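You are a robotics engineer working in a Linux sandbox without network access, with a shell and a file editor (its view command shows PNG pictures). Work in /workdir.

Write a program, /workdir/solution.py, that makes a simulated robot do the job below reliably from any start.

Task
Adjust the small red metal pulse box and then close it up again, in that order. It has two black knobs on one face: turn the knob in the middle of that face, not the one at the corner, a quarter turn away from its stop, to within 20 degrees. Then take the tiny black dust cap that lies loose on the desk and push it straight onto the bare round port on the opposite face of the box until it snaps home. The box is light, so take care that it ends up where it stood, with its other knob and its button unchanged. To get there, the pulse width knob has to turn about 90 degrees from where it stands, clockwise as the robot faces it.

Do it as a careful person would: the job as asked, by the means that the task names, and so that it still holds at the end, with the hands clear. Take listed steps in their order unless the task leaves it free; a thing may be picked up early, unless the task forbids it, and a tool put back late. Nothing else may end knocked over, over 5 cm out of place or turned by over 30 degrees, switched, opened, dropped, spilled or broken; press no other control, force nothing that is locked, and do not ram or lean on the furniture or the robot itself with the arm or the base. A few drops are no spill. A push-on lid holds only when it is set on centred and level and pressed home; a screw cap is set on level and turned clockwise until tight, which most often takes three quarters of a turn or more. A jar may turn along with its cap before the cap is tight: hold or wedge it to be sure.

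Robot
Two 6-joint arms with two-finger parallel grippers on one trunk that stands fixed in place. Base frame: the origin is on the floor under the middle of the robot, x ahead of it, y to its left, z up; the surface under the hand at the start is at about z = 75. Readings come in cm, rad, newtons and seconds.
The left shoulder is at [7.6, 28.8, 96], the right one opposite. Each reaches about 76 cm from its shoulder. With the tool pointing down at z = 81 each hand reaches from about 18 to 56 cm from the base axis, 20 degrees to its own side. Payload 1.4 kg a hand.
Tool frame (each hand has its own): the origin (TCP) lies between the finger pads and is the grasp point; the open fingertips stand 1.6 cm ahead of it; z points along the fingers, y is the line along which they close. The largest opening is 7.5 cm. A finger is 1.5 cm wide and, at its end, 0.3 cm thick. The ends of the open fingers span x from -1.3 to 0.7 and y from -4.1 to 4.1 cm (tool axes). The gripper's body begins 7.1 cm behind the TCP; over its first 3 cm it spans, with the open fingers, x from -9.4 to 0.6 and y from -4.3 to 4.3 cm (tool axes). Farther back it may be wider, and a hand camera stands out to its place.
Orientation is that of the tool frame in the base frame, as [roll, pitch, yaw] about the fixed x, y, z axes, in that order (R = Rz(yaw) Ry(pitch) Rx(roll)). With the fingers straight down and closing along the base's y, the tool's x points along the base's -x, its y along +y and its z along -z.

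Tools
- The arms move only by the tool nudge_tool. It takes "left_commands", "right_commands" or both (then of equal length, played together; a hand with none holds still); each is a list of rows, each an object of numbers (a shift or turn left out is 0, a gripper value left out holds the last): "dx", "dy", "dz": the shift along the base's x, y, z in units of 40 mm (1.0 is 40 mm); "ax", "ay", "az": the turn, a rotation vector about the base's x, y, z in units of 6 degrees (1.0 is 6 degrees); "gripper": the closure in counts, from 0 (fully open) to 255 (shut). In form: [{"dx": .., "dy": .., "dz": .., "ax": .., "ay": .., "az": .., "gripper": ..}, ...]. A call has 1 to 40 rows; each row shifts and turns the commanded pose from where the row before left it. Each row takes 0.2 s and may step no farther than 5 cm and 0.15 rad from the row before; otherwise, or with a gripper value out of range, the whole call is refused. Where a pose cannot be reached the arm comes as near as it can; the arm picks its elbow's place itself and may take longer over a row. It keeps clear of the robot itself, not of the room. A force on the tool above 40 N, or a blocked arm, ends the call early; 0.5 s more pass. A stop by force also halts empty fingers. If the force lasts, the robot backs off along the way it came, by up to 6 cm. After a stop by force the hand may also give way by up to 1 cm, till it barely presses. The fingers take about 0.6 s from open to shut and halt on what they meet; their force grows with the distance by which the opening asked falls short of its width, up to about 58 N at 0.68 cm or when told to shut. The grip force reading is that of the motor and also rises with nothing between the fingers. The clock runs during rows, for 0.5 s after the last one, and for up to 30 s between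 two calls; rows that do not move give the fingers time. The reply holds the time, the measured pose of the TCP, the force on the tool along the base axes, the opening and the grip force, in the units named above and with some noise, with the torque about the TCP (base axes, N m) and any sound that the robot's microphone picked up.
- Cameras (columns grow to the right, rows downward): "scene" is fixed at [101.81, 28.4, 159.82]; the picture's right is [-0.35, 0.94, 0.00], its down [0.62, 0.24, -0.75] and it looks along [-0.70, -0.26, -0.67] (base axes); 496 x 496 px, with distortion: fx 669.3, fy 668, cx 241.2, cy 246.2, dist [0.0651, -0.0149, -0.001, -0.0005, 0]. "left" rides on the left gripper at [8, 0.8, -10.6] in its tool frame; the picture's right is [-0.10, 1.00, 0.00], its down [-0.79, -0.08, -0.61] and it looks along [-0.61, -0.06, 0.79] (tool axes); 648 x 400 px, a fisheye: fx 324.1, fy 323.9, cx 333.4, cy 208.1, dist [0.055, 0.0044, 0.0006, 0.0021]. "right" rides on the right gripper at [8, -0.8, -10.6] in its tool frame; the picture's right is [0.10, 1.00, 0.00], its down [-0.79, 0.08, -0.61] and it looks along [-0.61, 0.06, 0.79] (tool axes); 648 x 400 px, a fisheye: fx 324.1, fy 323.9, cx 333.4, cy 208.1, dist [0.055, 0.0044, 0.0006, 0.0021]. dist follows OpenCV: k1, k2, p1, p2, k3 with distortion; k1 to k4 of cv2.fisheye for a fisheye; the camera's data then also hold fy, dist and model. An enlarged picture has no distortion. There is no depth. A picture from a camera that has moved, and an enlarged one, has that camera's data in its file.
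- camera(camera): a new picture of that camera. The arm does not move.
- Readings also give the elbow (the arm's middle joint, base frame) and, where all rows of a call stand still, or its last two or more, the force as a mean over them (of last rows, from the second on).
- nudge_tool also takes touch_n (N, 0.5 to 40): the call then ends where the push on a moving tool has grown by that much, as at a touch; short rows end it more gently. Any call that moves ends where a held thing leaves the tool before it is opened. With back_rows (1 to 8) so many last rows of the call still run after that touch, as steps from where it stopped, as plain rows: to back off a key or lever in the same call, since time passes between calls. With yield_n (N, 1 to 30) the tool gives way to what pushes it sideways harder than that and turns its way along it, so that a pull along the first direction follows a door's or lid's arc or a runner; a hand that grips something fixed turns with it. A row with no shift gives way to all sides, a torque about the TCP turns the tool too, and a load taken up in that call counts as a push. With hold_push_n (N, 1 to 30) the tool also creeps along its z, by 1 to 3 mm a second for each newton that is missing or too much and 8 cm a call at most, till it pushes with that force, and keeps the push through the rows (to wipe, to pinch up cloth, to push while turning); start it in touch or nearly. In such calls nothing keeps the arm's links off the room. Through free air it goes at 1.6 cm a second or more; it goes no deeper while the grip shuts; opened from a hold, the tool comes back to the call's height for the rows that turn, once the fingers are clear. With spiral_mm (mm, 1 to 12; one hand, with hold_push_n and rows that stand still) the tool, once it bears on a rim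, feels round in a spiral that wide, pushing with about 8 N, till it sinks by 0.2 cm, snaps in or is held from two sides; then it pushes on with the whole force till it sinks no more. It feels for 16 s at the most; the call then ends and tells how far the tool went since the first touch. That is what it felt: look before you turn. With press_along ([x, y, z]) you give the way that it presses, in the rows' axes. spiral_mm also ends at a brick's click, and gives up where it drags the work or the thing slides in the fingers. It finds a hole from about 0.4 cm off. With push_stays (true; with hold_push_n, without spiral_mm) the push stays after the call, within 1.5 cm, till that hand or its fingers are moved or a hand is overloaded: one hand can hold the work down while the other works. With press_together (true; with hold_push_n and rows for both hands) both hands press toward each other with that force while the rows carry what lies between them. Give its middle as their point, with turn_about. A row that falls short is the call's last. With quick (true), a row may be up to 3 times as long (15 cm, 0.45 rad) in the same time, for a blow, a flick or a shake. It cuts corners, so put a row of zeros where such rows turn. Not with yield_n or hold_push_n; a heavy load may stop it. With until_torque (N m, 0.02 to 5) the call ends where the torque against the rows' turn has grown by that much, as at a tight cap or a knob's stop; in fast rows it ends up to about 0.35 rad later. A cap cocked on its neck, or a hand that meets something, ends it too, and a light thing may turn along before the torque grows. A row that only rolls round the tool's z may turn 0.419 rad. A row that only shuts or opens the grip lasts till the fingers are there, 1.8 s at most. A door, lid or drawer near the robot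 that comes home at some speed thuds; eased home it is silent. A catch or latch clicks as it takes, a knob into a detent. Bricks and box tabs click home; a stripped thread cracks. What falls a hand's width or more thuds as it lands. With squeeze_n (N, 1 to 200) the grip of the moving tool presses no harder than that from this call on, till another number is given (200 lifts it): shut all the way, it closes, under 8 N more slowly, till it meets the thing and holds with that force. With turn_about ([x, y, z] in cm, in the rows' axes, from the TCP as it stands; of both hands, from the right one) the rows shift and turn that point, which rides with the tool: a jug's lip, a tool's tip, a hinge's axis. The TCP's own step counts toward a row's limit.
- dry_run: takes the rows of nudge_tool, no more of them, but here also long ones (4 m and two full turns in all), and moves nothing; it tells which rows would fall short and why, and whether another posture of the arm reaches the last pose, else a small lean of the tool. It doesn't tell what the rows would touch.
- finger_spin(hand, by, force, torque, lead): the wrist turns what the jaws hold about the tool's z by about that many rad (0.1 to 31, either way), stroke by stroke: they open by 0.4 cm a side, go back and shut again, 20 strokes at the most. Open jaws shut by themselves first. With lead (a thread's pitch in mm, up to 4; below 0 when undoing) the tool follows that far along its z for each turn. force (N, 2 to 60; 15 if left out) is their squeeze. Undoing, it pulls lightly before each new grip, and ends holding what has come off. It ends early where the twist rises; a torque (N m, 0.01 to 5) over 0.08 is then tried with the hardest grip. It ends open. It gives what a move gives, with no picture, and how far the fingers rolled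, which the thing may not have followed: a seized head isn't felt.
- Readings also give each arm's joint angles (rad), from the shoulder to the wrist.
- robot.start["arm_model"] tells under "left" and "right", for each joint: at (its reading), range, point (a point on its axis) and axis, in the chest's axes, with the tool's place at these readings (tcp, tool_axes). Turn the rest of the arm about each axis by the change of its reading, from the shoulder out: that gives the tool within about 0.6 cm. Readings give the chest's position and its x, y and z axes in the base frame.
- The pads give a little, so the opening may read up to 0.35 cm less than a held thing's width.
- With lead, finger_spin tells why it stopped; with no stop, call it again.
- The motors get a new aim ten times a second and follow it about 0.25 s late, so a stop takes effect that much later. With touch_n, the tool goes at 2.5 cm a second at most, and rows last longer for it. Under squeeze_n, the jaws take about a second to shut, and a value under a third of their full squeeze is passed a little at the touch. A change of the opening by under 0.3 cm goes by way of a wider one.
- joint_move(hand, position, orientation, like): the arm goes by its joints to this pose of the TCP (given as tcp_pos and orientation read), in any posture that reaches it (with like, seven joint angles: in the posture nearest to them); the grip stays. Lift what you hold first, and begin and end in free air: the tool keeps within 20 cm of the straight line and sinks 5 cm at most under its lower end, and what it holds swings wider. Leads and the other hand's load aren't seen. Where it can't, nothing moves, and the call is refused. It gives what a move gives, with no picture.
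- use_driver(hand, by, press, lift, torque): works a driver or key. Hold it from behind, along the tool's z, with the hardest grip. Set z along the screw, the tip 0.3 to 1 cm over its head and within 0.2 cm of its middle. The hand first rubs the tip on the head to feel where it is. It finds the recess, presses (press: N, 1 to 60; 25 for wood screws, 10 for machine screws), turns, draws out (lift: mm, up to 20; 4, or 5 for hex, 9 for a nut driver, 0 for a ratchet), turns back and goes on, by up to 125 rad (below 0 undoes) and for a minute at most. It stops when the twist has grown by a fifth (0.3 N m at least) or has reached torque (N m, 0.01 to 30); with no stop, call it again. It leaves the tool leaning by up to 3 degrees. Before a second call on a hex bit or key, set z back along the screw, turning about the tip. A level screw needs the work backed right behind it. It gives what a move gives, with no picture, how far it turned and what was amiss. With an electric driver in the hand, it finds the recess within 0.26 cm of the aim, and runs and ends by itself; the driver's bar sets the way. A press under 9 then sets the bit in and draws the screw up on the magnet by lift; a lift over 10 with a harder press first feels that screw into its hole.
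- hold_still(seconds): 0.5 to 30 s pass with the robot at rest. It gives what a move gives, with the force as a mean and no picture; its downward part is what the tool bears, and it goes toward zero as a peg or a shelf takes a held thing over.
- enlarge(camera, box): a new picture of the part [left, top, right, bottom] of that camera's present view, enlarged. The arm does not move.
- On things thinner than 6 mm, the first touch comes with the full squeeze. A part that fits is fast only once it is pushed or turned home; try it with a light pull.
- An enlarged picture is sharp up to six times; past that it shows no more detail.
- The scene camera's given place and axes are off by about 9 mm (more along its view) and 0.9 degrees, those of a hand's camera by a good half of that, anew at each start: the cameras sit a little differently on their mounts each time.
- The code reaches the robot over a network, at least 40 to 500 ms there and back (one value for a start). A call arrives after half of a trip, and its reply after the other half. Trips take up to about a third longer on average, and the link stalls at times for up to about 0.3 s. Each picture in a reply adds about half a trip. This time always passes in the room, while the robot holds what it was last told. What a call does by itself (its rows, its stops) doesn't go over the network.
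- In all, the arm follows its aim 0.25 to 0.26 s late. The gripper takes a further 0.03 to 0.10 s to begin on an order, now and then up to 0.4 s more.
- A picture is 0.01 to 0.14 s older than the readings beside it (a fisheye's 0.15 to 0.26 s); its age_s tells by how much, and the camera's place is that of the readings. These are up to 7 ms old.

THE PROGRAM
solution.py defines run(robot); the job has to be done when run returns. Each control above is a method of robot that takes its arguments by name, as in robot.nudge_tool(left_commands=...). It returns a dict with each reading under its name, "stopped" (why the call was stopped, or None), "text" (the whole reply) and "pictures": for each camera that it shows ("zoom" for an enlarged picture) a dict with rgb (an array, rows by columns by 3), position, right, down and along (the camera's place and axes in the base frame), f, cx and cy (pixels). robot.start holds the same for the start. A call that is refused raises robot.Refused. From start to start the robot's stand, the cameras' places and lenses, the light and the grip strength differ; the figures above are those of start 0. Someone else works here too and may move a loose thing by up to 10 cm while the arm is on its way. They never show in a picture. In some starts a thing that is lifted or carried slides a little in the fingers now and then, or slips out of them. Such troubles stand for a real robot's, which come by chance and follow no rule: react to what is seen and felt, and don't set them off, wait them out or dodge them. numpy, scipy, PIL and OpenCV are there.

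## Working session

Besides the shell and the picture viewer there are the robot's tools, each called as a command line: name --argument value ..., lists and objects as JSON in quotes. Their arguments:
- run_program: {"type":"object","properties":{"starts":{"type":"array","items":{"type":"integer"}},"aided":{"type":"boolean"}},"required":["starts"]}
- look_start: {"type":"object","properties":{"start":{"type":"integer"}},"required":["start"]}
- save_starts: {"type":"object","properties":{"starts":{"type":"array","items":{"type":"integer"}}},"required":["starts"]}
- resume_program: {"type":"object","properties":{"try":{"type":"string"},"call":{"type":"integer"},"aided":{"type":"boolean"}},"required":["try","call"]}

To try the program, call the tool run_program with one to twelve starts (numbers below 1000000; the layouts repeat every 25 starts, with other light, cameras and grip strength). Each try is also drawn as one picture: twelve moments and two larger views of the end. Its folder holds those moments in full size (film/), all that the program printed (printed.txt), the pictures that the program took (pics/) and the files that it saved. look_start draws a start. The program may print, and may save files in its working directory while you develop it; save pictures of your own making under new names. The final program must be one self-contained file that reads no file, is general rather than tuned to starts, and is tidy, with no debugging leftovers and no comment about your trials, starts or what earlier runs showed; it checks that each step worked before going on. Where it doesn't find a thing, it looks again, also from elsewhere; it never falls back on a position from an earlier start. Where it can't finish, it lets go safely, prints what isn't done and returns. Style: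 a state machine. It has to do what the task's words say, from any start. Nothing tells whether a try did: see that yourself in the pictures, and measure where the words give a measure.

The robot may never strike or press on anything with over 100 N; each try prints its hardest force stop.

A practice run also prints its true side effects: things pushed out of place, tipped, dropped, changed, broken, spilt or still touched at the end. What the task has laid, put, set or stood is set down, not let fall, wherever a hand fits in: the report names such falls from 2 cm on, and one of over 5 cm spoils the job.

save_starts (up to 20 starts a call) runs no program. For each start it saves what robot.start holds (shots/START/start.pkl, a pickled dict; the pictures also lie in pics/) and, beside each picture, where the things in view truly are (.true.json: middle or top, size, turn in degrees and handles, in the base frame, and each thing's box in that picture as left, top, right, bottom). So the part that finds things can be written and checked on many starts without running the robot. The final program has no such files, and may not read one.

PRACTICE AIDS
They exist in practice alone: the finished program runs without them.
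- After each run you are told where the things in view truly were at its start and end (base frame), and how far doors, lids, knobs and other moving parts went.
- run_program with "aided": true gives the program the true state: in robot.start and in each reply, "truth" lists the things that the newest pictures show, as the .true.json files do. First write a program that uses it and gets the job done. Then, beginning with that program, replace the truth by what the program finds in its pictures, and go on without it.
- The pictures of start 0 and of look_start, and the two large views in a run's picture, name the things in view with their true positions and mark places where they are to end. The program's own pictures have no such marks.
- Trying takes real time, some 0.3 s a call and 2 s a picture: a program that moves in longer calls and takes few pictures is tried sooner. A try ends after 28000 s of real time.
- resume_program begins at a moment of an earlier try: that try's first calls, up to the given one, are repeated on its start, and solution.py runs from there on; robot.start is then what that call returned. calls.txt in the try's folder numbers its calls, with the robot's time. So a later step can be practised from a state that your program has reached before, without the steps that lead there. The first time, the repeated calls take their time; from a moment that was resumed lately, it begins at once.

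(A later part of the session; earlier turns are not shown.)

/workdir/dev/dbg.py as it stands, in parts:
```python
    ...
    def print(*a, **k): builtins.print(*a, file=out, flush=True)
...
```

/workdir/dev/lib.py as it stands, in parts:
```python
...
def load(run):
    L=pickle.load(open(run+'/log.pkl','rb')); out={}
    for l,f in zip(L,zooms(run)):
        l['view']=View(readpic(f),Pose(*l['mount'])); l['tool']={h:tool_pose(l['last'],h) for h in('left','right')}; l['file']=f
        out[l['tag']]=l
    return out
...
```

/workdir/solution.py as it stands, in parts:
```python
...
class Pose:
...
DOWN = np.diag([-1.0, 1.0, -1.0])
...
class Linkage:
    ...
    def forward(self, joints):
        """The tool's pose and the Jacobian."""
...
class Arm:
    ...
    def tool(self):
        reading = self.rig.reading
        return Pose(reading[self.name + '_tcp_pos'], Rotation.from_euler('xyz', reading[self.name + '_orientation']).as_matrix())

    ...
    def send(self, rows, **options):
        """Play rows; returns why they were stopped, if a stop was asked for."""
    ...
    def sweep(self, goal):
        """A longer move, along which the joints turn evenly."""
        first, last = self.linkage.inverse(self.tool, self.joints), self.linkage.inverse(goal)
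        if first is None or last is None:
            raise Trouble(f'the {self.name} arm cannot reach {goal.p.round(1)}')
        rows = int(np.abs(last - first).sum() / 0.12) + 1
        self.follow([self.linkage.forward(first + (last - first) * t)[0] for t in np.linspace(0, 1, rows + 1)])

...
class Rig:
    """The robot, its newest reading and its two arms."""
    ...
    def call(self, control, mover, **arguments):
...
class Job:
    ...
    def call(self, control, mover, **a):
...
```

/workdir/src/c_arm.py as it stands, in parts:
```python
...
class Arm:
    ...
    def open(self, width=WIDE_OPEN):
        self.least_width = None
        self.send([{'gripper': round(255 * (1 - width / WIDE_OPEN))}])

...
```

```bash
cd /workdir && cut -c1-230 runs/011_start4/out.txt | sed -e 's/steer\/see_presented_box\/see_box/S/' | grep -n "" | sed -n '/look.*take_cap/,$p' | awk 'NR<400' | cut -d: -f2- | sed -e 's/^ *//' | grep -v "^\.[0-9]* t[0-9]* [lr] n1 .*\] *$" | head -150
```

```text
look 141 left run/take_cap/see_cap  widt=90.0 cap[52.0, 5.0, 75.5] y180.0 t0 box[38.6, -13.0, 76.1] y0.0 t0 rate=0.0
cap <[ 0.36 -0.18  5.27] [-54.2  84.2  82.3]> 1.0
cap <[ 0.36 -0.18  5.27] [-54.2  84.2  82.3]> 1.0
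cap <[ 0.36 -0.18  5.26] [-54.2  84.2  82.3]> 1.0
.142 t202 l n2 [51.56  5.25 78.76] F[-5.1, 2.6, 1.8] w2.5 g0.0 q[28 56 66 39 97 28]   
look 152 left run/take_cap/see_cap  widt=90.0 cap[52.0, 5.0, 75.5] y180.0 t0 box[38.6, -13.0, 76.1] y0.0 t0 rate=0.0
cap <[ 0.73 -0.    3.35] [-56.6  85.4  81.3]> 0.99
cap <[ 0.73 -0.    3.35] [-56.6  85.4  81.3]> 0.99
cap <[ 0.73 -0.    3.35] [-56.6  85.4  81.3]> 0.99
look 163 left run/take_cap/see_cap  widt=90.0 cap[52.0, 5.0, 75.5] y180.0 t0 box[38.6, -13.0, 76.1] y0.0 t0 rate=0.0
cap <[ 0.08 -0.05  2.27] [-57.2  84.8  80.9]> 0.98
look 174 left run/take_cap/see_cap  widt=90.0 cap[52.0, 5.0, 75.5] y180.0 t0 box[38.6, -13.0, 76.1] y0.0 t0 rate=0.0
cap <[0.52 0.02 2.38] [-56.7  85.8  81.6]> 0.98
.175 t233 l n3 [51.71  5.09 77.27] F[-1.8, 0.5, 0.4] w0.75 g46.6 q[28 57 67 37 96 28] {'squeeze_n': 30} [255] 
look 176 left run/take_cap/see_held_cap  widt=90.0 cap[51.9, 5.0, 75.6] y-180.0 t0 box[38.6, -13.0, 76.1] y0.0 t0 rate=0.0
cap <[0.6  0.01 2.29] [-56.7  85.6  82.6]> 0.91
.177 t235 l n2 [51.21  5.41 77.87] F[-0.1, 0.3, -1.9] w0.75 g46.4 q[28 57 66 40 96 28]   
look 178 left run/take_cap/see_held_cap  widt=90.0 cap[51.3, 5.3, 76.1] y-180.0 t2 box[38.6, -13.0, 76.1] y0.0 t0 rate=0.0
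cap <[0.6  0.02 2.29] [-56.9  86.2  81.8]> 0.93
look 180 right run/take_box/see_box  widt=90.0 cap[51.4, 5.3, 76.1] y-180.0 t2 box[38.6, -13.0, 76.1] y0.0 t0 rate=0.0
box <[-0.24  0.02  6.61] [  -0.1 -179.7    0.7]> 0.92
.181 t239 r n3 [ 38.88 -11.76  80.91] F[0.9, 1.2, 2.5] w7.46 g0.2 q[26 35 98 41 89 26]   
look 183 right run/take_box/see_box  widt=90.0 cap[51.4, 5.3, 76.1] y-180.0 t2 box[38.6, -13.0, 76.1] y0.0 t0 rate=0.0
box <[-0.23  0.09  3.62] [  0.1 179.9   0.1]> 0.94
.184 t243 r n2 [ 38.35 -12.02  78.13] F[-0.4, 0.3, 2.2] w7.46 g0.0 q[26 39 99 38 89 26]   
look 189 right run/take_box/see_box  widt=90.0 cap[51.5, 5.2, 76.3] y-180.0 t2 box[38.6, -13.0, 76.1] y0.0 t0 rate=0.0
box <[-0.17  0.06  1.7 ] [  -0.1 -179.3   -0.3]> 0.91
.190 t249 r n1 [ 38.59 -11.98  77.46] F[-0.8, -1.2, 1.5] w7.46 g0.1 q[ 26  39 100  36  89  25] {'touch_n': 12}  
.191 t250 r n1 [ 38.32 -12.2   77.06] F[0.2, -0.5, 1.1] w7.46 g0.0 q[ 26  39 101  35  89  25] {'touch_n': 12}  
look 192 right run/take_box/see_box  widt=90.0 box[38.6, -13.0, 76.1] y0.0 t0 cap[51.5, 5.2, 76.4] y-180.0 t2 rate=0.0
box <[-0.2  -0.1   0.93] [  0.1 179.7   0.2]> 0.94
.193 t253 r n3 [ 38.29 -12.18  77.04] F[1.5, 0.7, 1.6] w5.27 g57.8 q[ 26  39 101  35  89  26] {'squeeze_n': 200} [255] 
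look 194 right take_box/see_held_box/see_box  widt=90.0 box[38.6, -13.1, 76.2] y0.0 t0 cap[51.5, 5.2, 76.4] y-180.0 t2 rate=0.0
box <[-0.22 -0.01  0.92] [ -0.1 179.9   0.3]> 0.92
stage <[ 38.57 -12.06  80.05] [ 40.2 -14.2 108.8]> 19.52899307915143
.195 t255 r n2 [ 37.73 -12.5   78.92] F[-0.6, -0.9, -3.6] w5.27 g58.2 q[ 25  37 101  39  89  26]   
.196 t262 r n30 [ 39.5  -12.49  81.27] F[-1.9, 0.8, 0.0] w5.27 g58.1 q[ 19  41  89  63  56 -99]   
look 198 right present/see_held_box/see_box  widt=90.0 box[38.7, -12.7, 80.1] y108.0 t36 cap[51.6, 5.2, 76.5] y-179.0 t1 rate=0.0
box <[-0.23 -0.01  0.95] [  0.1 180.    0.1]> 0.93
.199 t266 l n5 [51.35  5.43 84.12] F[3.0, -2.2, -1.4] w0.75 g45.9 q[28 53 60 50 96 28]   
.200 t275 l n40 [43.23 -0.91 83.84] F[1.1, -1.4, -0.8] w0.75 g45.8 q[ 30  32 111  -1  47 -63]   
.201 t278 l n12 [38.06 -2.18 86.8 ] F[5.3, -2.2, -2.1] w0.75 g46.1 q[ 30  25 127 -15  33 -91]   
look 202 left present_port/see_presented_box/see_box  widt=90.0 box[38.6, -12.8, 80.0] y108.0 t36 cap[38.7, -4.1, 85.7] y35.0 t54 rate=0.0
box <[11.8  -2.82  0.93] [ 65.6 -80.  -91.6]> 1.0
.203 t281 l n3 [37.55 -5.21 85.2 ] F[-2.0, 1.7, 2.9] w0.75 g46.0 q[ 35  30 128 -29  36 -87]   
look 205 left S  widt=90.0 box[38.6, -12.8, 80.0] y108.0 t36 cap[38.2, -7.1, 83.5] y34.0 t57 rate=0.0
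box <[ 8.28 -1.58  0.15] [ 62.3 -79.4 -91.3]> 0.98
look 206 left run/push_cap/see_held_cap  widt=90.0 box[38.6, -12.8, 80.0] y108.0 t36 cap[38.2, -7.1, 83.5] y34.0 t57 rate=0.0
cap <[0.57 0.01 2.32] [-56.4  85.7  81. ]> 0.95
.207 t285 l n2 [37.84 -6.08 83.05] F[-2.2, 2.0, 2.8] w0.75 g45.4 q[ 36  34 126 -31  38 -85]   
look 217 left S  widt=90.0 box[38.6, -12.8, 80.0] y108.0 t36 cap[38.8, -8.3, 82.4] y34.0 t56 rate=0.0
box <[ 6.68 -1.74  0.03] [ 62.9 -78.8 -90.7]> 0.94
look 228 left S  widt=90.0 box[38.6, -12.8, 80.0] y108.0 t36 cap[38.8, -8.2, 82.0] y35.0 t55 rate=0.0
box <[ 6.55 -1.89 -0.32] [ 63.9 -79.3 -90.7]> 0.95
look 235 left S  widt=90.0 box[38.6, -12.8, 80.0] y108.0 t36 cap[38.9, -8.3, 82.3] y35.0 t56 rate=0.0
box <[ 6.56 -1.9  -0.04] [ 63.2 -78.8 -90.8]> 0.95
look 236 right push_cap/see_held_box/see_box  widt=90.0 box[38.6, -12.8, 80.0] y108.0 t36 cap[38.9, -8.3, 82.3] y35.0 t56 rate=0.0
box <[-0.23 -0.01  0.96] [  0.1 179.9   0.1]> 0.94
look 247 left S  widt=90.0 box[38.6, -12.8, 80.0] y108.0 t36 cap[39.1, -8.7, 82.1] y35.0 t56 rate=0.0
box <[ 6.1  -1.97  0.05] [ 63.  -78.7 -90.9]> 1.0
look 258 left S  widt=90.0 box[38.6, -12.9, 80.0] y108.0 t36 cap[39.0, -8.8, 82.1] y35.0 t56 rate=0.0
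box <[ 6.08 -1.87  0.09] [ 63.  -78.7 -91. ]> 0.98
look 269 left S  widt=90.0 box[38.6, -12.9, 79.9] y108.0 t36 cap[39.2, -8.8, 82.1] y35.0 t56 rate=0.0
box <[ 6.05 -2.    0.16] [ 63.2 -78.3 -90.8]> 1.0
look 273 left S  widt=90.0 box[38.6, -12.9, 79.9] y108.0 t36 cap[39.1, -8.8, 82.0] y35.0 t56 rate=0.0
box <[ 6.06 -1.92  0.02] [ 63.2 -78.7 -90.9]> 1.0
look 274 right run/run/push_cap  widt=90.0 box[38.6, -12.9, 79.9] y108.0 t36 cap[39.1, -8.8, 82.0] y35.0 t56 rate=0.0
.275 t352 l n5 [38.34 -6.88 82.75] F[-2.1, 2.5, 2.3] w0.75 g46.0 q[ 37  36 124 -32  38 -84]   
look 276 left push_cap/see_presented_box/see_box  widt=90.0 box[38.6, -12.9, 79.9] y108.0 t36 cap[39.1, -8.8, 81.8] y35.0 t56 rate=0.0
box <[ 5.94 -1.94 -0.12] [ 63.3 -78.6 -91. ]> 1.0
cap in box <[ 3.56 -1.68 -0.06] [ 8.2  0.  -0. ]>
look 277 right run/run/push_cap  widt=90.0 box[38.6, -12.9, 79.9] y108.0 t36 cap[39.1, -8.8, 81.8] y35.0 t56 rate=0.0
.278 t356 l n5 [38.39 -7.24 82.64] F[-2.3, 1.3, 1.4] w0.75 g46.1 q[ 37  37 123 -32  38 -84]   
look 279 left push_cap/see_presented_box/see_box  widt=90.0 box[38.6, -12.9, 79.9] y108.0 t36 cap[39.1, -9.2, 81.7] y35.0 t56 rate=0.0
box <[ 5.56 -1.84 -0.03] [ 63.1 -78.8 -91.2]> 1.0
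cap in box <[ 3.18 -1.58  0.02] [ 8.2  0.1 -0.3]>
look 280 right run/run/push_cap  widt=90.0 box[38.6, -12.9, 79.9] y108.0 t36 cap[39.1, -9.2, 81.7] y35.0 t56 rate=0.0
.281 t359 l n5 [38.52 -7.58 82.44] F[-3.6, 2.2, 1.0] w0.75 g46.0 q[ 37  38 122 -33  39 -83]   
look 282 left push_cap/see_presented_box/see_box  widt=90.0 box[38.6, -12.9, 79.9] y108.0 t36 cap[39.2, -9.5, 81.5] y35.0 t56 rate=0.0
box <[ 5.13 -1.85  0.03] [ 62.9 -78.6 -91.1]> 1.0
cap in box <[ 2.76 -1.59  0.09] [ 8.1  0.3 -0.2]>
look 283 right run/run/push_cap  widt=90.0 box[38.6, -12.9, 79.9] y108.0 t36 cap[39.2, -9.5, 81.5] y35.0 t56 rate=0.0
.284 t363 l n5 [38.63 -7.82 82.31] F[-2.2, 3.0, 2.3] w0.75 g46.4 q[ 37  39 122 -33  39 -83]   heard: snap
look 285 left push_cap/see_presented_box/see_box  widt=90.0 box[38.7, -13.0, 79.9] y108.0 t36 cap[39.4, -9.7, 81.3] y35.0 t56 rate=0.0
box <[ 4.98 -1.88  0.  ] [ 63.2 -78.7 -91.1]> 1.0
cap in box <[ 2.6  -1.61  0.06] [ 8.2  0.1 -0.2]>
look 286 right run/run/push_cap  widt=90.0 box[38.7, -13.0, 79.9] y108.0 t36 cap[39.4, -9.7, 81.3] y35.0 t56 rate=0.0
.287 t367 l n5 [38.78 -8.13 82.16] F[-2.0, 4.1, 2.9] w0.75 g46.3 q[ 37  39 121 -33  39 -83]   
look 288 left push_cap/see_presented_box/see_box  widt=90.0 box[38.8, -13.3, 79.8] y107.0 t36 cap[39.5, -10.0, 81.2] y35.0 t56 rate=0.0
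box <[ 4.97 -1.87  0.01] [ 63.7 -78.8 -91.1]> 1.0
cap in box <[ 2.59 -1.61  0.05] [ 8.4 -0.3 -0.1]>
look 289 right run/run/push_cap  widt=90.0 box[38.8, -13.3, 79.8] y107.0 t36 cap[39.5, -10.0, 81.2] y35.0 t57 rate=0.0
.290 t370 l n5 [38.91 -8.34 82.04] F[-2.7, 3.3, 3.2] w0.75 g46.3 q[ 38  40 120 -34  39 -83]   
look 291 left push_cap/see_presented_box/see_box  widt=90.0 box[39.0, -13.5, 79.7] y108.0 t35 cap[39.7, -10.3, 81.1] y35.0 t57 rate=0.0
box <[ 4.97 -1.87  0.02] [ 64. -79. -91.]> 1.0
cap in box <[ 2.59 -1.61  0.04] [ 8.5 -0.6 -0.1]>
look 292 right run/run/push_cap  widt=90.0 box[39.0, -13.5, 79.7] y108.0 t35 cap[39.7, -10.3, 81.1] y35.0 t57 rate=0.0
look 294 left push_cap/see_presented_box/see_box  widt=90.0 box[38.8, -13.3, 79.8] y107.0 t36 cap[39.5, -10.0, 81.3] y34.0 t57 rate=0.0
box <[ 4.61 -1.81  0.05] [ 63.1 -78.7 -91.1]> 1.0
.295 t376 l n3 [38.36 -6.35 82.79] F[2.1, -2.2, -2.3] w1.75 g0.1 q[ 36  36 124 -32  38 -85]   
look 296 left push_cap/see_presented_box/see_box  widt=90.0 box[38.8, -13.1, 79.9] y107.0 t36 cap[39.4, -9.9, 81.3] y34.0 t57 rate=0.0
box <[ 6.48 -1.89 -0.42] [ 63.9 -78.9 -91. ]> 0.97
look 297 right run/run/push_cap  widt=90.0 box[38.8, -13.1, 79.9] y107.0 t36 cap[39.4, -9.8, 81.3] y34.0 t57 rate=0.0
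.298 t379 l n3 [37.56 -3.23 85.12] F[2.6, -2.1, -3.0] w1.75 g0.1 q[ 32  28 130 -26  35 -88]   
.299 t388 l n40 [31.35 13.99 87.76] F[-0.1, -0.7, -1.8] w1.75 g0.1 q[ 27  17 109  52  86  18]   
.300 t389 l n3 [30.6  15.09 88.95] F[2.1, -1.5, -2.0] w1.75 g0.0 q[ 27  16 108  57  90  27]   
.301 t396 r n30 [ 37.98 -12.22  79.98] F[3.2, 0.7, -3.7] w5.25 g58.1 q[ 26  36 100  40  89  26]   
look 302 right put_box/see_held_box/see_box  widt=90.0 box[38.3, -13.1, 79.0] y-1.0 t0 rate=0.0 cap[41.5, -14.8, 79.0] y-91.0 t90
box <[-0.2  -0.02  0.93] [ -0.2 179.9   0.3]> 0.95
.303 t398 r n2 [ 38.69 -11.96  78.77] F[-0.2, -1.4, 0.8] w5.25 g57.5 q[ 26  37 100  37  89  26]   
.313 t408 r n5 [ 38.4  -12.18  77.39] F[-0.7, -0.8, 0.2] w5.25 g57.4 q[ 25  39 101  35  89  26] {'touch_n': 5}  stopped in row 5 (right hand): the force on the tool changed by as much as was asked; the commanded pose now lie
look 315 right push_cap/put_box/see_box  widt=90.0 box[38.7, -13.0, 76.1] y0.0 t0 rate=0.0 cap[41.9, -14.6, 76.2] y-90.0 t90
box <[-0.19  0.01  1.2 ] [ -0.1 179.5   0.5]> 0.93
put (0.16772927313995256, np.float64(0.09845309922328359))
.316 t412 r n5 [ 38.13 -12.3   82.91] F[0.7, 0.2, -2.2] w7.46 g0.1 q[25 33 97 46 89 26]   
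```

View /workdir/runs/011_start4/film.png

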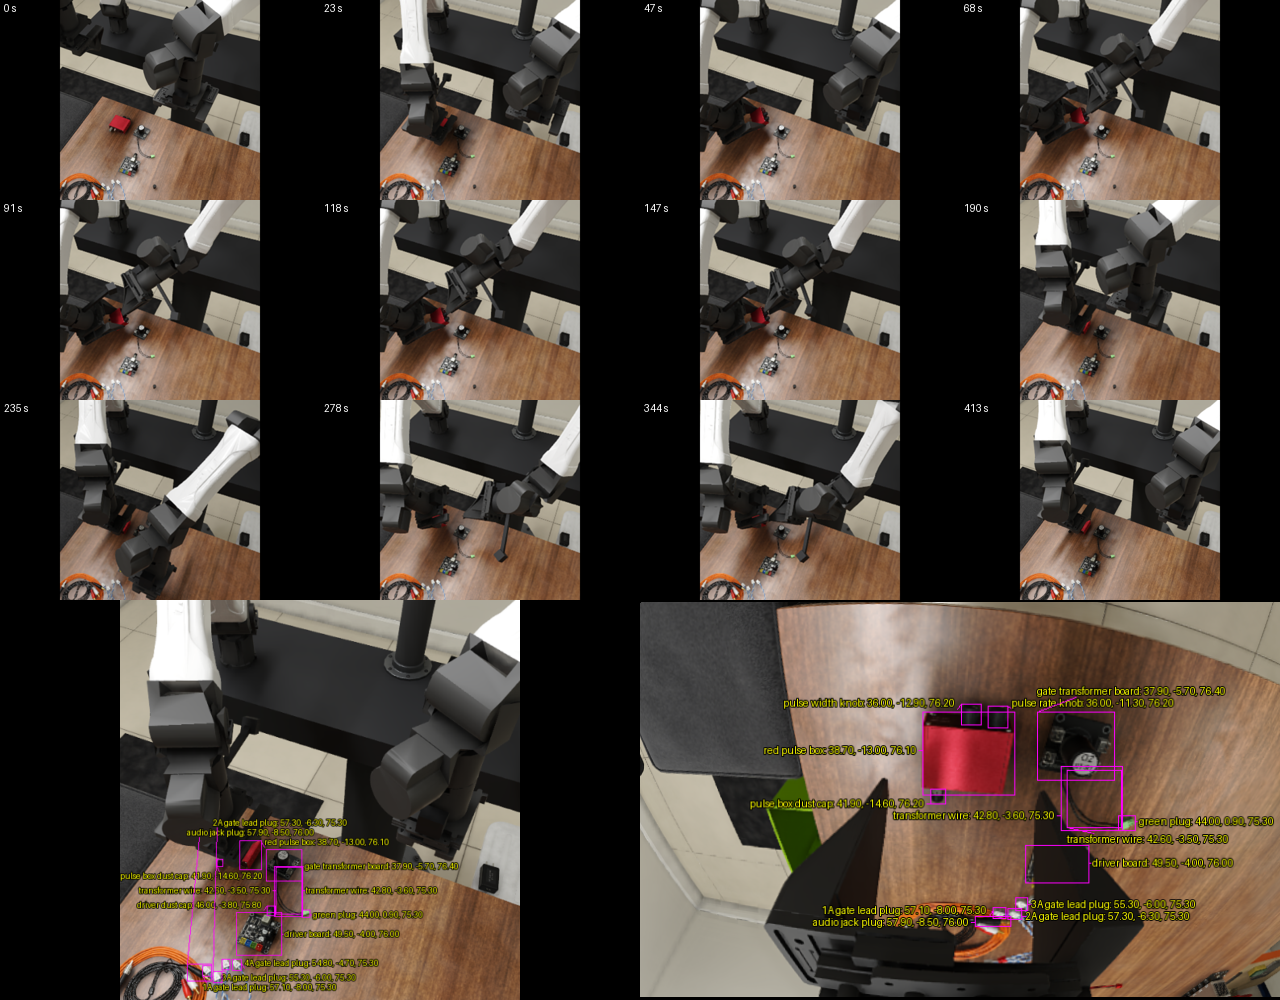

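```bash
cd /workdir && sed -e 's/^ *//' runs/011_start4/out.txt | cut -c1-150 | sed -n '/^look 141/,/^look 176/p' | grep -v "^cap"; sed -e 's/^ *//' runs/011_start4/out.txt | cut -c1-150 | sed -n '/^look 236/,/^look 273/p'
```

```text
look 141 left run/take_cap/see_cap  widt=90.0 cap[52.0, 5.0, 75.5] y180.0 t0 box[38.6, -13.0, 76.1] y0.0 t0 rate=0.0
.142 t202 l n2 [51.56  5.25 78.76] F[-5.1, 2.6, 1.8] w2.5 g0.0 q[28 56 66 39 97 28]   
.143 t203 l n1 [51.46  5.22 78.07] F[-7.7, 3.4, 0.0] w2.5 g0.1 q[28 57 65 40 97 28]   
.144 t204 l n1 [51.58  5.25 78.28] F[2.0, -1.6, -0.6] w2.5 g0.0 q[28 57 65 40 96 28]   
.145 t205 l n1 [51.56  5.27 78.26] F[-0.6, -0.3, 0.0] w2.5 g0.1 q[28 57 65 41 96 28]   
.146 t206 l n1 [51.28  5.39 77.79] F[5.8, -4.3, -2.0] w2.5 g0.0 q[28 57 66 39 96 28]   
.147 t206 l n1 [51.26  5.41 77.93] F[0.5, 0.0, -2.7] w2.5 g0.0 q[28 57 66 40 96 28]   
.148 t207 l n1 [51.5  5.3 78.5] F[0.9, 0.0, -0.7] w2.5 g0.0 q[28 57 65 41 96 28]   
.149 t208 l n1 [51.71  5.14 78.76] F[-2.4, 1.4, -1.2] w2.5 g0.1 q[28 57 64 41 96 28]   
.150 t209 l n1 [51.58  5.07 78.53] F[7.3, -3.4, -0.6] w2.5 g0.0 q[28 57 65 40 96 28]   
.151 t210 l n1 [51.62  5.2  78.35] F[5.9, -2.4, -0.5] w2.5 g0.0 q[28 57 65 40 96 28]   
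look 152 left run/take_cap/see_cap  widt=90.0 cap[52.0, 5.0, 75.5] y180.0 t0 box[38.6, -13.0, 76.1] y0.0 t0 rate=0.0
.153 t212 l n1 [51.63  5.12 77.98] F[0.2, -1.0, 0.3] w2.5 g0.0 q[28 57 66 38 96 28]   
.154 t213 l n1 [51.58  5.2  77.86] F[-8.2, 4.2, 0.3] w2.5 g0.0 q[28 57 66 38 96 28]   
.155 t214 l n1 [51.6   5.16 77.65] F[-1.4, 0.0, 0.7] w2.5 g0.1 q[28 57 66 38 96 28]   
.156 t215 l n1 [51.52  5.09 77.49] F[-3.6, 1.9, 1.4] w2.5 g0.2 q[28 58 66 38 96 28]   
.157 t216 l n1 [51.57  5.14 77.48] F[-1.4, 0.7, 1.7] w2.5 g0.0 q[28 58 66 38 96 28]   
.158 t217 l n1 [51.45  5.16 77.27] F[-9.7, 5.6, 2.0] w2.5 g0.1 q[28 58 66 38 96 28]   
.159 t218 l n1 [51.41  5.22 77.2 ] F[-1.8, 1.2, 0.0] w2.5 g0.0 q[28 58 66 38 96 28]   
.160 t218 l n1 [51.4   5.26 77.2 ] F[-3.3, 1.5, 0.1] w2.5 g0.1 q[28 58 66 38 96 28]   
.161 t219 l n1 [51.53  5.16 77.23] F[0.4, 0.3, -0.9] w2.5 g0.1 q[28 58 66 38 96 28]   
.162 t220 l n1 [51.42  5.24 77.14] F[5.5, -4.0, -1.9] w2.5 g0.1 q[28 58 66 38 96 28]   
look 163 left run/take_cap/see_cap  widt=90.0 cap[52.0, 5.0, 75.5] y180.0 t0 box[38.6, -13.0, 76.1] y0.0 t0 rate=0.0
.164 t222 l n1 [51.52  5.13 77.13] F[5.8, -3.0, -1.3] w2.5 g0.1 q[28 58 67 37 96 28]   
.165 t223 l n1 [51.6   5.21 76.94] F[9.3, -5.0, -2.2] w2.5 g0.2 q[28 58 67 36 96 28]   
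.166 t224 l n1 [51.49  5.16 76.87] F[6.4, -3.5, -1.9] w2.5 g0.0 q[28 58 67 36 96 28]   
.167 t225 l n1 [51.51  5.22 76.85] F[3.8, -2.8, -1.9] w2.5 g0.0 q[28 58 67 36 96 28]   
.168 t226 l n1 [51.56  5.21 76.89] F[5.8, -2.9, -1.3] w2.5 g0.0 q[28 58 67 36 96 28]   
.169 t227 l n1 [51.57  5.18 77.05] F[9.1, -5.2, -2.7] w2.5 g0.1 q[28 57 68 36 96 28]   
.170 t228 l n1 [51.44  5.27 77.01] F[1.1, -0.9, -1.8] w2.5 g0.2 q[28 57 68 36 96 28]   
.171 t229 l n1 [51.52  5.09 77.21] F[-2.4, 1.4, -0.1] w2.5 g0.1 q[28 57 67 37 96 28]   
.172 t230 l n1 [51.67  5.16 77.3 ] F[-2.8, 3.1, -0.1] w2.5 g0.0 q[28 57 67 37 96 28]   
.173 t231 l n1 [51.69  5.07 77.34] F[0.2, -0.4, 0.2] w2.5 g0.1 q[28 57 67 37 96 28]   
look 174 left run/take_cap/see_cap  widt=90.0 cap[52.0, 5.0, 75.5] y180.0 t0 box[38.6, -13.0, 76.1] y0.0 t0 rate=0.0
.175 t233 l n3 [51.71  5.09 77.27] F[-1.8, 0.5, 0.4] w0.75 g46.6 q[28 57 67 37 96 28] {'squeeze_n': 30} [255] 
look 176 left run/take_cap/see_held_cap  widt=90.0 cap[51.9, 5.0, 75.6] y-180.0 t0 box[38.6, -13.0, 76.1] y0.0 t0 rate=0.0
look 236 right push_cap/see_held_box/see_box  widt=90.0 box[38.6, -12.8, 80.0] y108.0 t36 cap[38.9, -8.3, 82.3] y35.0 t56 rate=0.0
box <[-0.23 -0.01  0.96] [  0.1 179.9   0.1]> 0.94
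.237 t314 l n1 [38.42 -6.57 83.46] F[-1.5, 2.7, 3.9] w0.75 g45.7 q[ 36  35 124 -31  38 -85]   
.238 t316 l n1 [38.42 -6.64 82.89] F[2.1, 0.9, -0.4] w0.75 g46.2 q[ 36  36 124 -33  38 -84]   
.239 t316 l n1 [38.44 -6.65 82.88] F[-2.7, 1.8, 1.1] w0.75 g45.9 q[ 36  36 124 -33  38 -84]   
.240 t317 l n1 [38.48 -6.66 82.83] F[-1.3, 1.4, -2.1] w0.75 g46.2 q[ 36  36 123 -31  38 -85]   
.241 t318 l n1 [38.58 -6.78 82.98] F[0.1, 1.0, 0.0] w0.75 g45.3 q[ 36  36 123 -32  38 -84]   
.242 t319 l n1 [38.57 -6.78 83.  ] F[2.0, -0.4, 0.0] w0.75 g46.3 q[ 36  36 124 -32  38 -84]   
.243 t320 l n1 [38.27 -6.53 82.67] F[1.3, -1.3, -1.6] w0.75 g46.5 q[ 36  36 124 -32  38 -84]   
.244 t321 l n1 [38.23 -6.61 82.75] F[1.5, 1.4, -1.4] w0.75 g45.8 q[ 36  36 124 -32  38 -84]   
.245 t322 l n1 [38.25 -6.61 82.84] F[1.1, -0.5, -3.1] w0.75 g45.7 q[ 36  36 124 -32  38 -84]   
.246 t323 l n1 [38.45 -6.72 83.04] F[-1.6, -0.6, -1.1] w0.75 g45.8 q[ 36  36 124 -32  38 -84]   
look 247 left steer/see_presented_box/see_box  widt=90.0 box[38.6, -12.8, 80.0] y108.0 t36 cap[39.1, -8.7, 82.1] y35.0 t56 rate=0.0
box <[ 6.1  -1.97  0.05] [ 63.  -78.7 -90.9]> 1.0
.248 t325 l n1 [38.44 -6.77 83.04] F[-0.6, 0.4, -0.7] w0.75 g45.9 q[ 36  36 124 -32  38 -84]   
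.249 t326 l n1 [38.39 -6.71 82.94] F[-0.2, 0.9, -1.9] w0.75 g46.1 q[ 36  36 124 -31  38 -85]   
.250 t327 l n1 [38.3  -6.75 82.93] F[-1.1, 1.2, -1.4] w0.75 g46.1 q[ 36  36 124 -31  38 -84]   
.251 t328 l n1 [38.38 -6.82 83.03] F[0.2, -0.2, -0.9] w0.75 g45.9 q[ 36  36 124 -32  38 -84]   
.252 t329 l n1 [38.4  -6.8  83.03] F[-0.2, 0.3, -0.8] w0.75 g46.0 q[ 36  36 124 -32  38 -84]   
.253 t330 l n1 [38.49 -6.72 82.97] F[-2.3, 1.4, 0.9] w0.75 g45.8 q[ 36  36 124 -32  39 -85]   
.254 t331 l n1 [38.41 -6.78 83.  ] F[1.8, -0.4, -1.7] w0.75 g46.1 q[ 36  36 124 -32  39 -85]   
.255 t332 l n1 [38.32 -6.87 83.07] F[2.8, -1.8, -3.9] w0.75 g45.6 q[ 36  36 124 -32  38 -84]   
.256 t333 l n1 [38.36 -6.83 83.06] F[1.0, -0.9, -2.8] w0.75 g46.1 q[ 36  36 124 -32  38 -84]   
.257 t334 l n1 [38.44 -6.76 83.06] F[0.3, 0.5, -0.3] w0.75 g45.9 q[ 36  36 124 -32  38 -84]   
look 258 left steer/see_presented_box/see_box  widt=90.0 box[38.6, -12.9, 80.0] y108.0 t36 cap[39.0, -8.8, 82.1] y35.0 t56 rate=0.0
box <[ 6.08 -1.87  0.09] [ 63.  -78.7 -91. ]> 0.98
.259 t336 l n1 [38.34 -6.66 82.86] F[-0.5, -1.0, -1.7] w0.75 g45.9 q[ 36  36 124 -31  38 -85]   
.260 t337 l n1 [38.44 -6.62 82.88] F[-0.4, -0.5, -0.5] w0.75 g45.3 q[ 36  36 124 -31  38 -85]   
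.261 t338 l n1 [38.33 -6.68 82.9 ] F[-0.2, 0.1, -0.6] w0.75 g45.9 q[ 36  36 124 -31  38 -85]   
.262 t338 l n1 [38.58 -6.82 83.21] F[0.0, -0.5, -1.4] w0.75 g45.6 q[ 36  36 124 -32  38 -84]   
.263 t339 l n1 [38.59 -6.83 83.22] F[0.3, -0.2, 0.2] w0.75 g45.9 q[ 36  36 124 -32  38 -84]   
.264 t340 l n1 [38.57 -6.83 83.18] F[0.5, 0.3, 0.8] w0.75 g45.2 q[ 36  36 124 -32  38 -84]   
.265 t341 l n1 [38.37 -6.72 82.93] F[-0.7, 0.1, 1.2] w0.75 g45.7 q[ 36  36 124 -31  38 -84]   
.266 t342 l n1 [38.35 -6.71 82.9 ] F[-1.9, 1.0, 0.3] w0.75 g45.9 q[ 36  36 124 -31  38 -84]   
.267 t343 l n1 [38.55 -6.71 82.98] F[-3.3, 1.5, 0.6] w0.75 g46.0 q[ 36  36 124 -32  39 -84]   
.268 t344 l n1 [38.54 -6.81 83.03] F[2.3, -1.2, -0.1] w0.75 g46.0 q[ 36  36 124 -32  39 -84]   
look 269 left steer/see_presented_box/see_box  widt=90.0 box[38.6, -12.9, 79.9] y108.0 t36 cap[39.2, -8.8, 82.1] y35.0 t56 rate=0.0
box <[ 6.05 -2.    0.16] [ 63.2 -78.3 -90.8]> 1.0
.270 t346 l n1 [38.39 -6.68 82.8 ] F[-0.1, 0.0, 1.7] w0.75 g46.7 q[ 36  36 124 -31  38 -85]   
.271 t347 l n1 [38.38 -6.75 82.93] F[0.2, 0.3, 0.0] w0.75 g46.1 q[ 36  36 124 -32  38 -85]   
.272 t348 l n1 [38.4  -6.77 82.94] F[0.6, 0.7, 0.5] w0.75 g46.4 q[ 36  36 124 -32  38 -84]   
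look 273 left steer/see_presented_box/see_box  widt=90.0 box[38.6, -12.9, 79.9] y108.0 t36 cap[39.1, -8.8, 82.0] y35.0 t56 rate=0.0
```

```bash
cd /workdir && python - <<'E'
import pickle
s=pickle.load(open('shots/4/start.pkl','rb'))
print(s['arm_model']['left'])
L=pickle.load(open('runs/011_start4/log.pkl','rb'))
print(L[20]['last']['text'])
print(L[20]['last'].keys())
print(L[20]['last']['left_joint angles'],L[20]['last']['left_tcp_pos'],L[20]['last']['left_orientation'])
E
grep -n "stopped" runs/011_start4/out.txt | cut -c1-600 | head
```

```text
{'at': [0.636, 0.45483, 0.0, 1.505, 1.17792, 1.5769, 0.63547], 'range': [[-2.58309, 3.01942], [-1.53589, 2.05949], [0.0, 0.0], [0.03491, 3.05433], [-1.53589, 1.53589], [0.03491, 3.10669], [-2.05949, 2.05949]], 'point': [[6.0, 30.0, -4.09], [7.61, 28.81, 0.0], [7.61, 28.81, 0.0], [16.94, 21.92, 23.72], [37.0, 7.1, 19.98], [40.21, 4.74, 12.59], [37.05, 7.1, 9.05]], 'axis': [[0.0, 0.0, -1.0], [0.594, 0.8045, 0.0], [0.0, 0.0, 0.0], [0.594, 0.8045, 0.0], [0.594, 0.8045, 0.0], [0.8045, -0.594, 0.0038], [-0.0067, -0.0026, 1.0]], 'slides': [False, False, False, False, False, False, False], 'tcp': [32.74, 7.13, -4.08], 'tool_axes': [[-1.0, 0.0006, -0.0067], [0.0006, 1.0, 0.0026], [0.0067, 0.0026, -1.0]]}
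time: 135.4
left_tcp_pos: [35.91, -8.27, 83.38]
left_orientation: [2.225, -0.105, 0.524]
left_ft_force: [3.8, -2.7, -3.5]
left_moment: [0.04, 0.02, -0.06]
left_width: 1.9
left_grip_force: 0.1
left_joint angles: [1.011, 0.534, 0.0, 2.278, -0.59, 1.606, -1.677]
left_elbow: [14.2, 16.89, 118.7]
right_tcp_pos: [38.63, -12.18, 81.06]
right_orientation: [-3.054, -0.632, 2.266]
right_ft_force: [-1.6, 0.3, 0.0]
right_moment: [0.01, 0.04, 0.0]
right_width: 5.25
right_grip_force: 58.3
right_joint angles: [0.199, 0.984, 0.0, 1.323, 1.251, 1.075, 0.939]
right_elbow: [29.49, -25.2, 110.6]
left joints allow a turn about the tool's z of: [0.349, -3.84]
chest position: [0.0, -0.01, 95.98]
chest axes: [[1.0, 0.0, 0.0], [0.0, 1.0, 0.0], [0.0, 0.0, 1.0]]
dict_keys(['stopped', 'text', 'time', 'left_tcp_pos', 'left_orientation', 'left_ft_force', 'left_moment', 'left_width', 'left_grip_force', 'left_joint angles', 'left_elbow', 'right_tcp_pos', 'right_orientation', 'right_ft_force', 'right_moment', 'right_width', 'right_grip_force', 'right_joint angles', 'right_elbow', "left joints allow a turn about the tool's z of", 'chest position', 'chest axes'])
[1.011, 0.534, 0.0, 2.278, -0.59, 1.606, -1.677] [35.91, -8.27, 83.38] [2.225, -0.105, 0.524]
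168:      .131 t182 r n6 [ 38.19 -12.12  76.86] F[-0.2, -0.3, 0.4] w5.25 g58.0 q[ 26  40 100  36  89  26] {'touch_n': 5}  stopped in row 6 (right hand): the force on the tool changed by as much as was asked; the commanded pose now lies on the row's line, as far along as the tool got
401:      .313 t408 r n5 [ 38.4  -12.18  77.39] F[-0.7, -0.8, 0.2] w5.25 g57.4 q[ 25  39 101  35  89  26] {'touch_n': 5}  stopped in row 5 (right hand): the force on the tool changed by as much as was asked; the commanded pose now lies on the row's line, as far along as the tool got
```

```bash
cd /workdir && cp solution.py keep_v1.py
cat > dev/x1.py <<'E'


def run(robot):
    import pickle
    rig = Rig(robot); L = rig.left; out = []
    rig.right.sweep(Pose([30, -30, 95], DOWN))
    def rec(tag, cmd=np.zeros(6)):
        out.append((tag, np.array(cmd), L.tool.p, L.tool.R, L.joints, rig.reading['left_ft_force'], rig.reading['left_moment'], rig.reading['time']))
    def step(tag, d, n=1, pad=0):
        d = np.array(d, float)
        row = dict(zip(('dx', 'dy', 'dz', 'ax', 'ay', 'az'), (np.r_[d[:3] / 4, d[3:] / 6] / n).tolist()))
        L.send([row] * n + [{}] * pad); rec(tag, d)
    for name, q in (('port', [36, 36, 124, -32, 38, -84]), ('cap', [28, 53, 66, 39, 97, 28])):
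        L.sweep(L.linkage.forward(np.radians(q))[0]); rec(name)
        for _ in range(6): step('zero', np.zeros(6))
        for _ in range(3): rig.call('hold_still', L, seconds=1); rec('hold')
        for ax in (2, 0, 1):
            for s, n in ((1, 8), (-1, 12), (1, 4)):
                for _ in range(n): step('lin%d' % ax, np.eye(6)[ax] * 0.1 * s)
        for s, n in ((1, 8), (-1, 12), (1, 4)):
            for _ in range(n): step('rot', np.eye(6)[4] * 0.3 * s)
    pickle.dump(out, open('x1.pkl', 'wb'))
E
cat src/[a-c]_*.py dev/x1.py > solution.py
```

```text
(no output)
```

run_program --starts '[4]' --aided true

```text
start 4: the program ran to its end; ended at 225 s after 215 calls; force stops 0; side effects: none; picture: runs/012_start4/film.png
truly, at the start (base frame, cm): pulse width knob middle [35.8, -13.0, 76.2], turned to 0.0 degrees (shut 0.0, open 270.0); pulse box fibre port middle [41.3, -14.8, 76.2], turned 90.0 degrees; green plug middle [44.0, 0.9, 75.3], turned -143.0 degrees; gate transformer board middle [37.9, -5.7, 76.4], turned -5.0 degrees; transformer wire middle [42.6, -3.5, 75.3]; transformer wire middle [42.8, -3.6, 75.3]; driver dust cap middle [46.0, -3.8, 75.8], turned -89.0 degrees; pulse rate knob middle [35.9, -11.4, 76.2], turned to 0.0 degrees (shut 0.0, open 270.0); pulse box dust cap middle [52.0, 5.0, 75.5], turned 180.0 degrees; driver board middle [49.5, -4.0, 76.0], turned 1.0 degrees; red pulse box middle [38.5, -13.1, 76.1], turned 0.0 degrees; 4A gate lead plug middle [54.8, -4.7, 75.3], turned 160.0 degrees; 3A gate lead plug middle [55.3, -6.0, 75.3], turned 137.0 degrees; 2A gate lead plug middle [57.3, -6.3, 75.3], turned -38.0 degrees; 1A gate lead plug middle [57.1, -8.0, 75.3], turned 155.0 degrees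; audio jack plug middle [57.9, -8.5, 76.0], turned -5.0 degrees
truly, at the end (base frame, cm): pulse width knob middle [35.8, -13.0, 76.2], turned to 0.0 degrees (shut 0.0, open 270.0); pulse box fibre port middle [41.3, -14.8, 76.2], turned 90.0 degrees; pulse box dust cap middle [52.0, 5.0, 75.5], turned 180.0 degrees; driver board middle [49.5, -4.0, 76.0], turned 1.0 degrees; green plug middle [44.0, 0.9, 75.3], turned -143.0 degrees; 4A gate lead plug middle [54.8, -4.7, 75.3], turned 160.0 degrees; driver dust cap middle [46.0, -3.8, 75.8], turned -89.0 degrees; 3A gate lead plug middle [55.3, -6.0, 75.3], turned 137.0 degrees; 2A gate lead plug middle [57.3, -6.3, 75.3], turned -38.0 degrees; transformer wire middle [42.8, -3.6, 75.3]; transformer wire middle [42.6, -3.5, 75.3]; number 4 gate lead middle [64.0, -2.3, 75.2]; 1A gate lead plug middle [57.1, -8.0, 75.3], turned 155.0 degrees; driver power lead middle [64.2, -2.2, 75.2]; number 2 gate lead middle [64.1, -3.4, 75.3]; audio jack plug middle [57.9, -8.5, 76.0], turned -5.0 degrees
truly, parts that move: pulse width knob turns from 0 (shut) to 270 (open) degrees: 0 at the start, 0 to 0 on the way, 0 at the end; pulse rate knob turns from 0 (shut) to 270 (open) degrees: 0 at the start, 0 to 0 on the way, 0 at the end
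```

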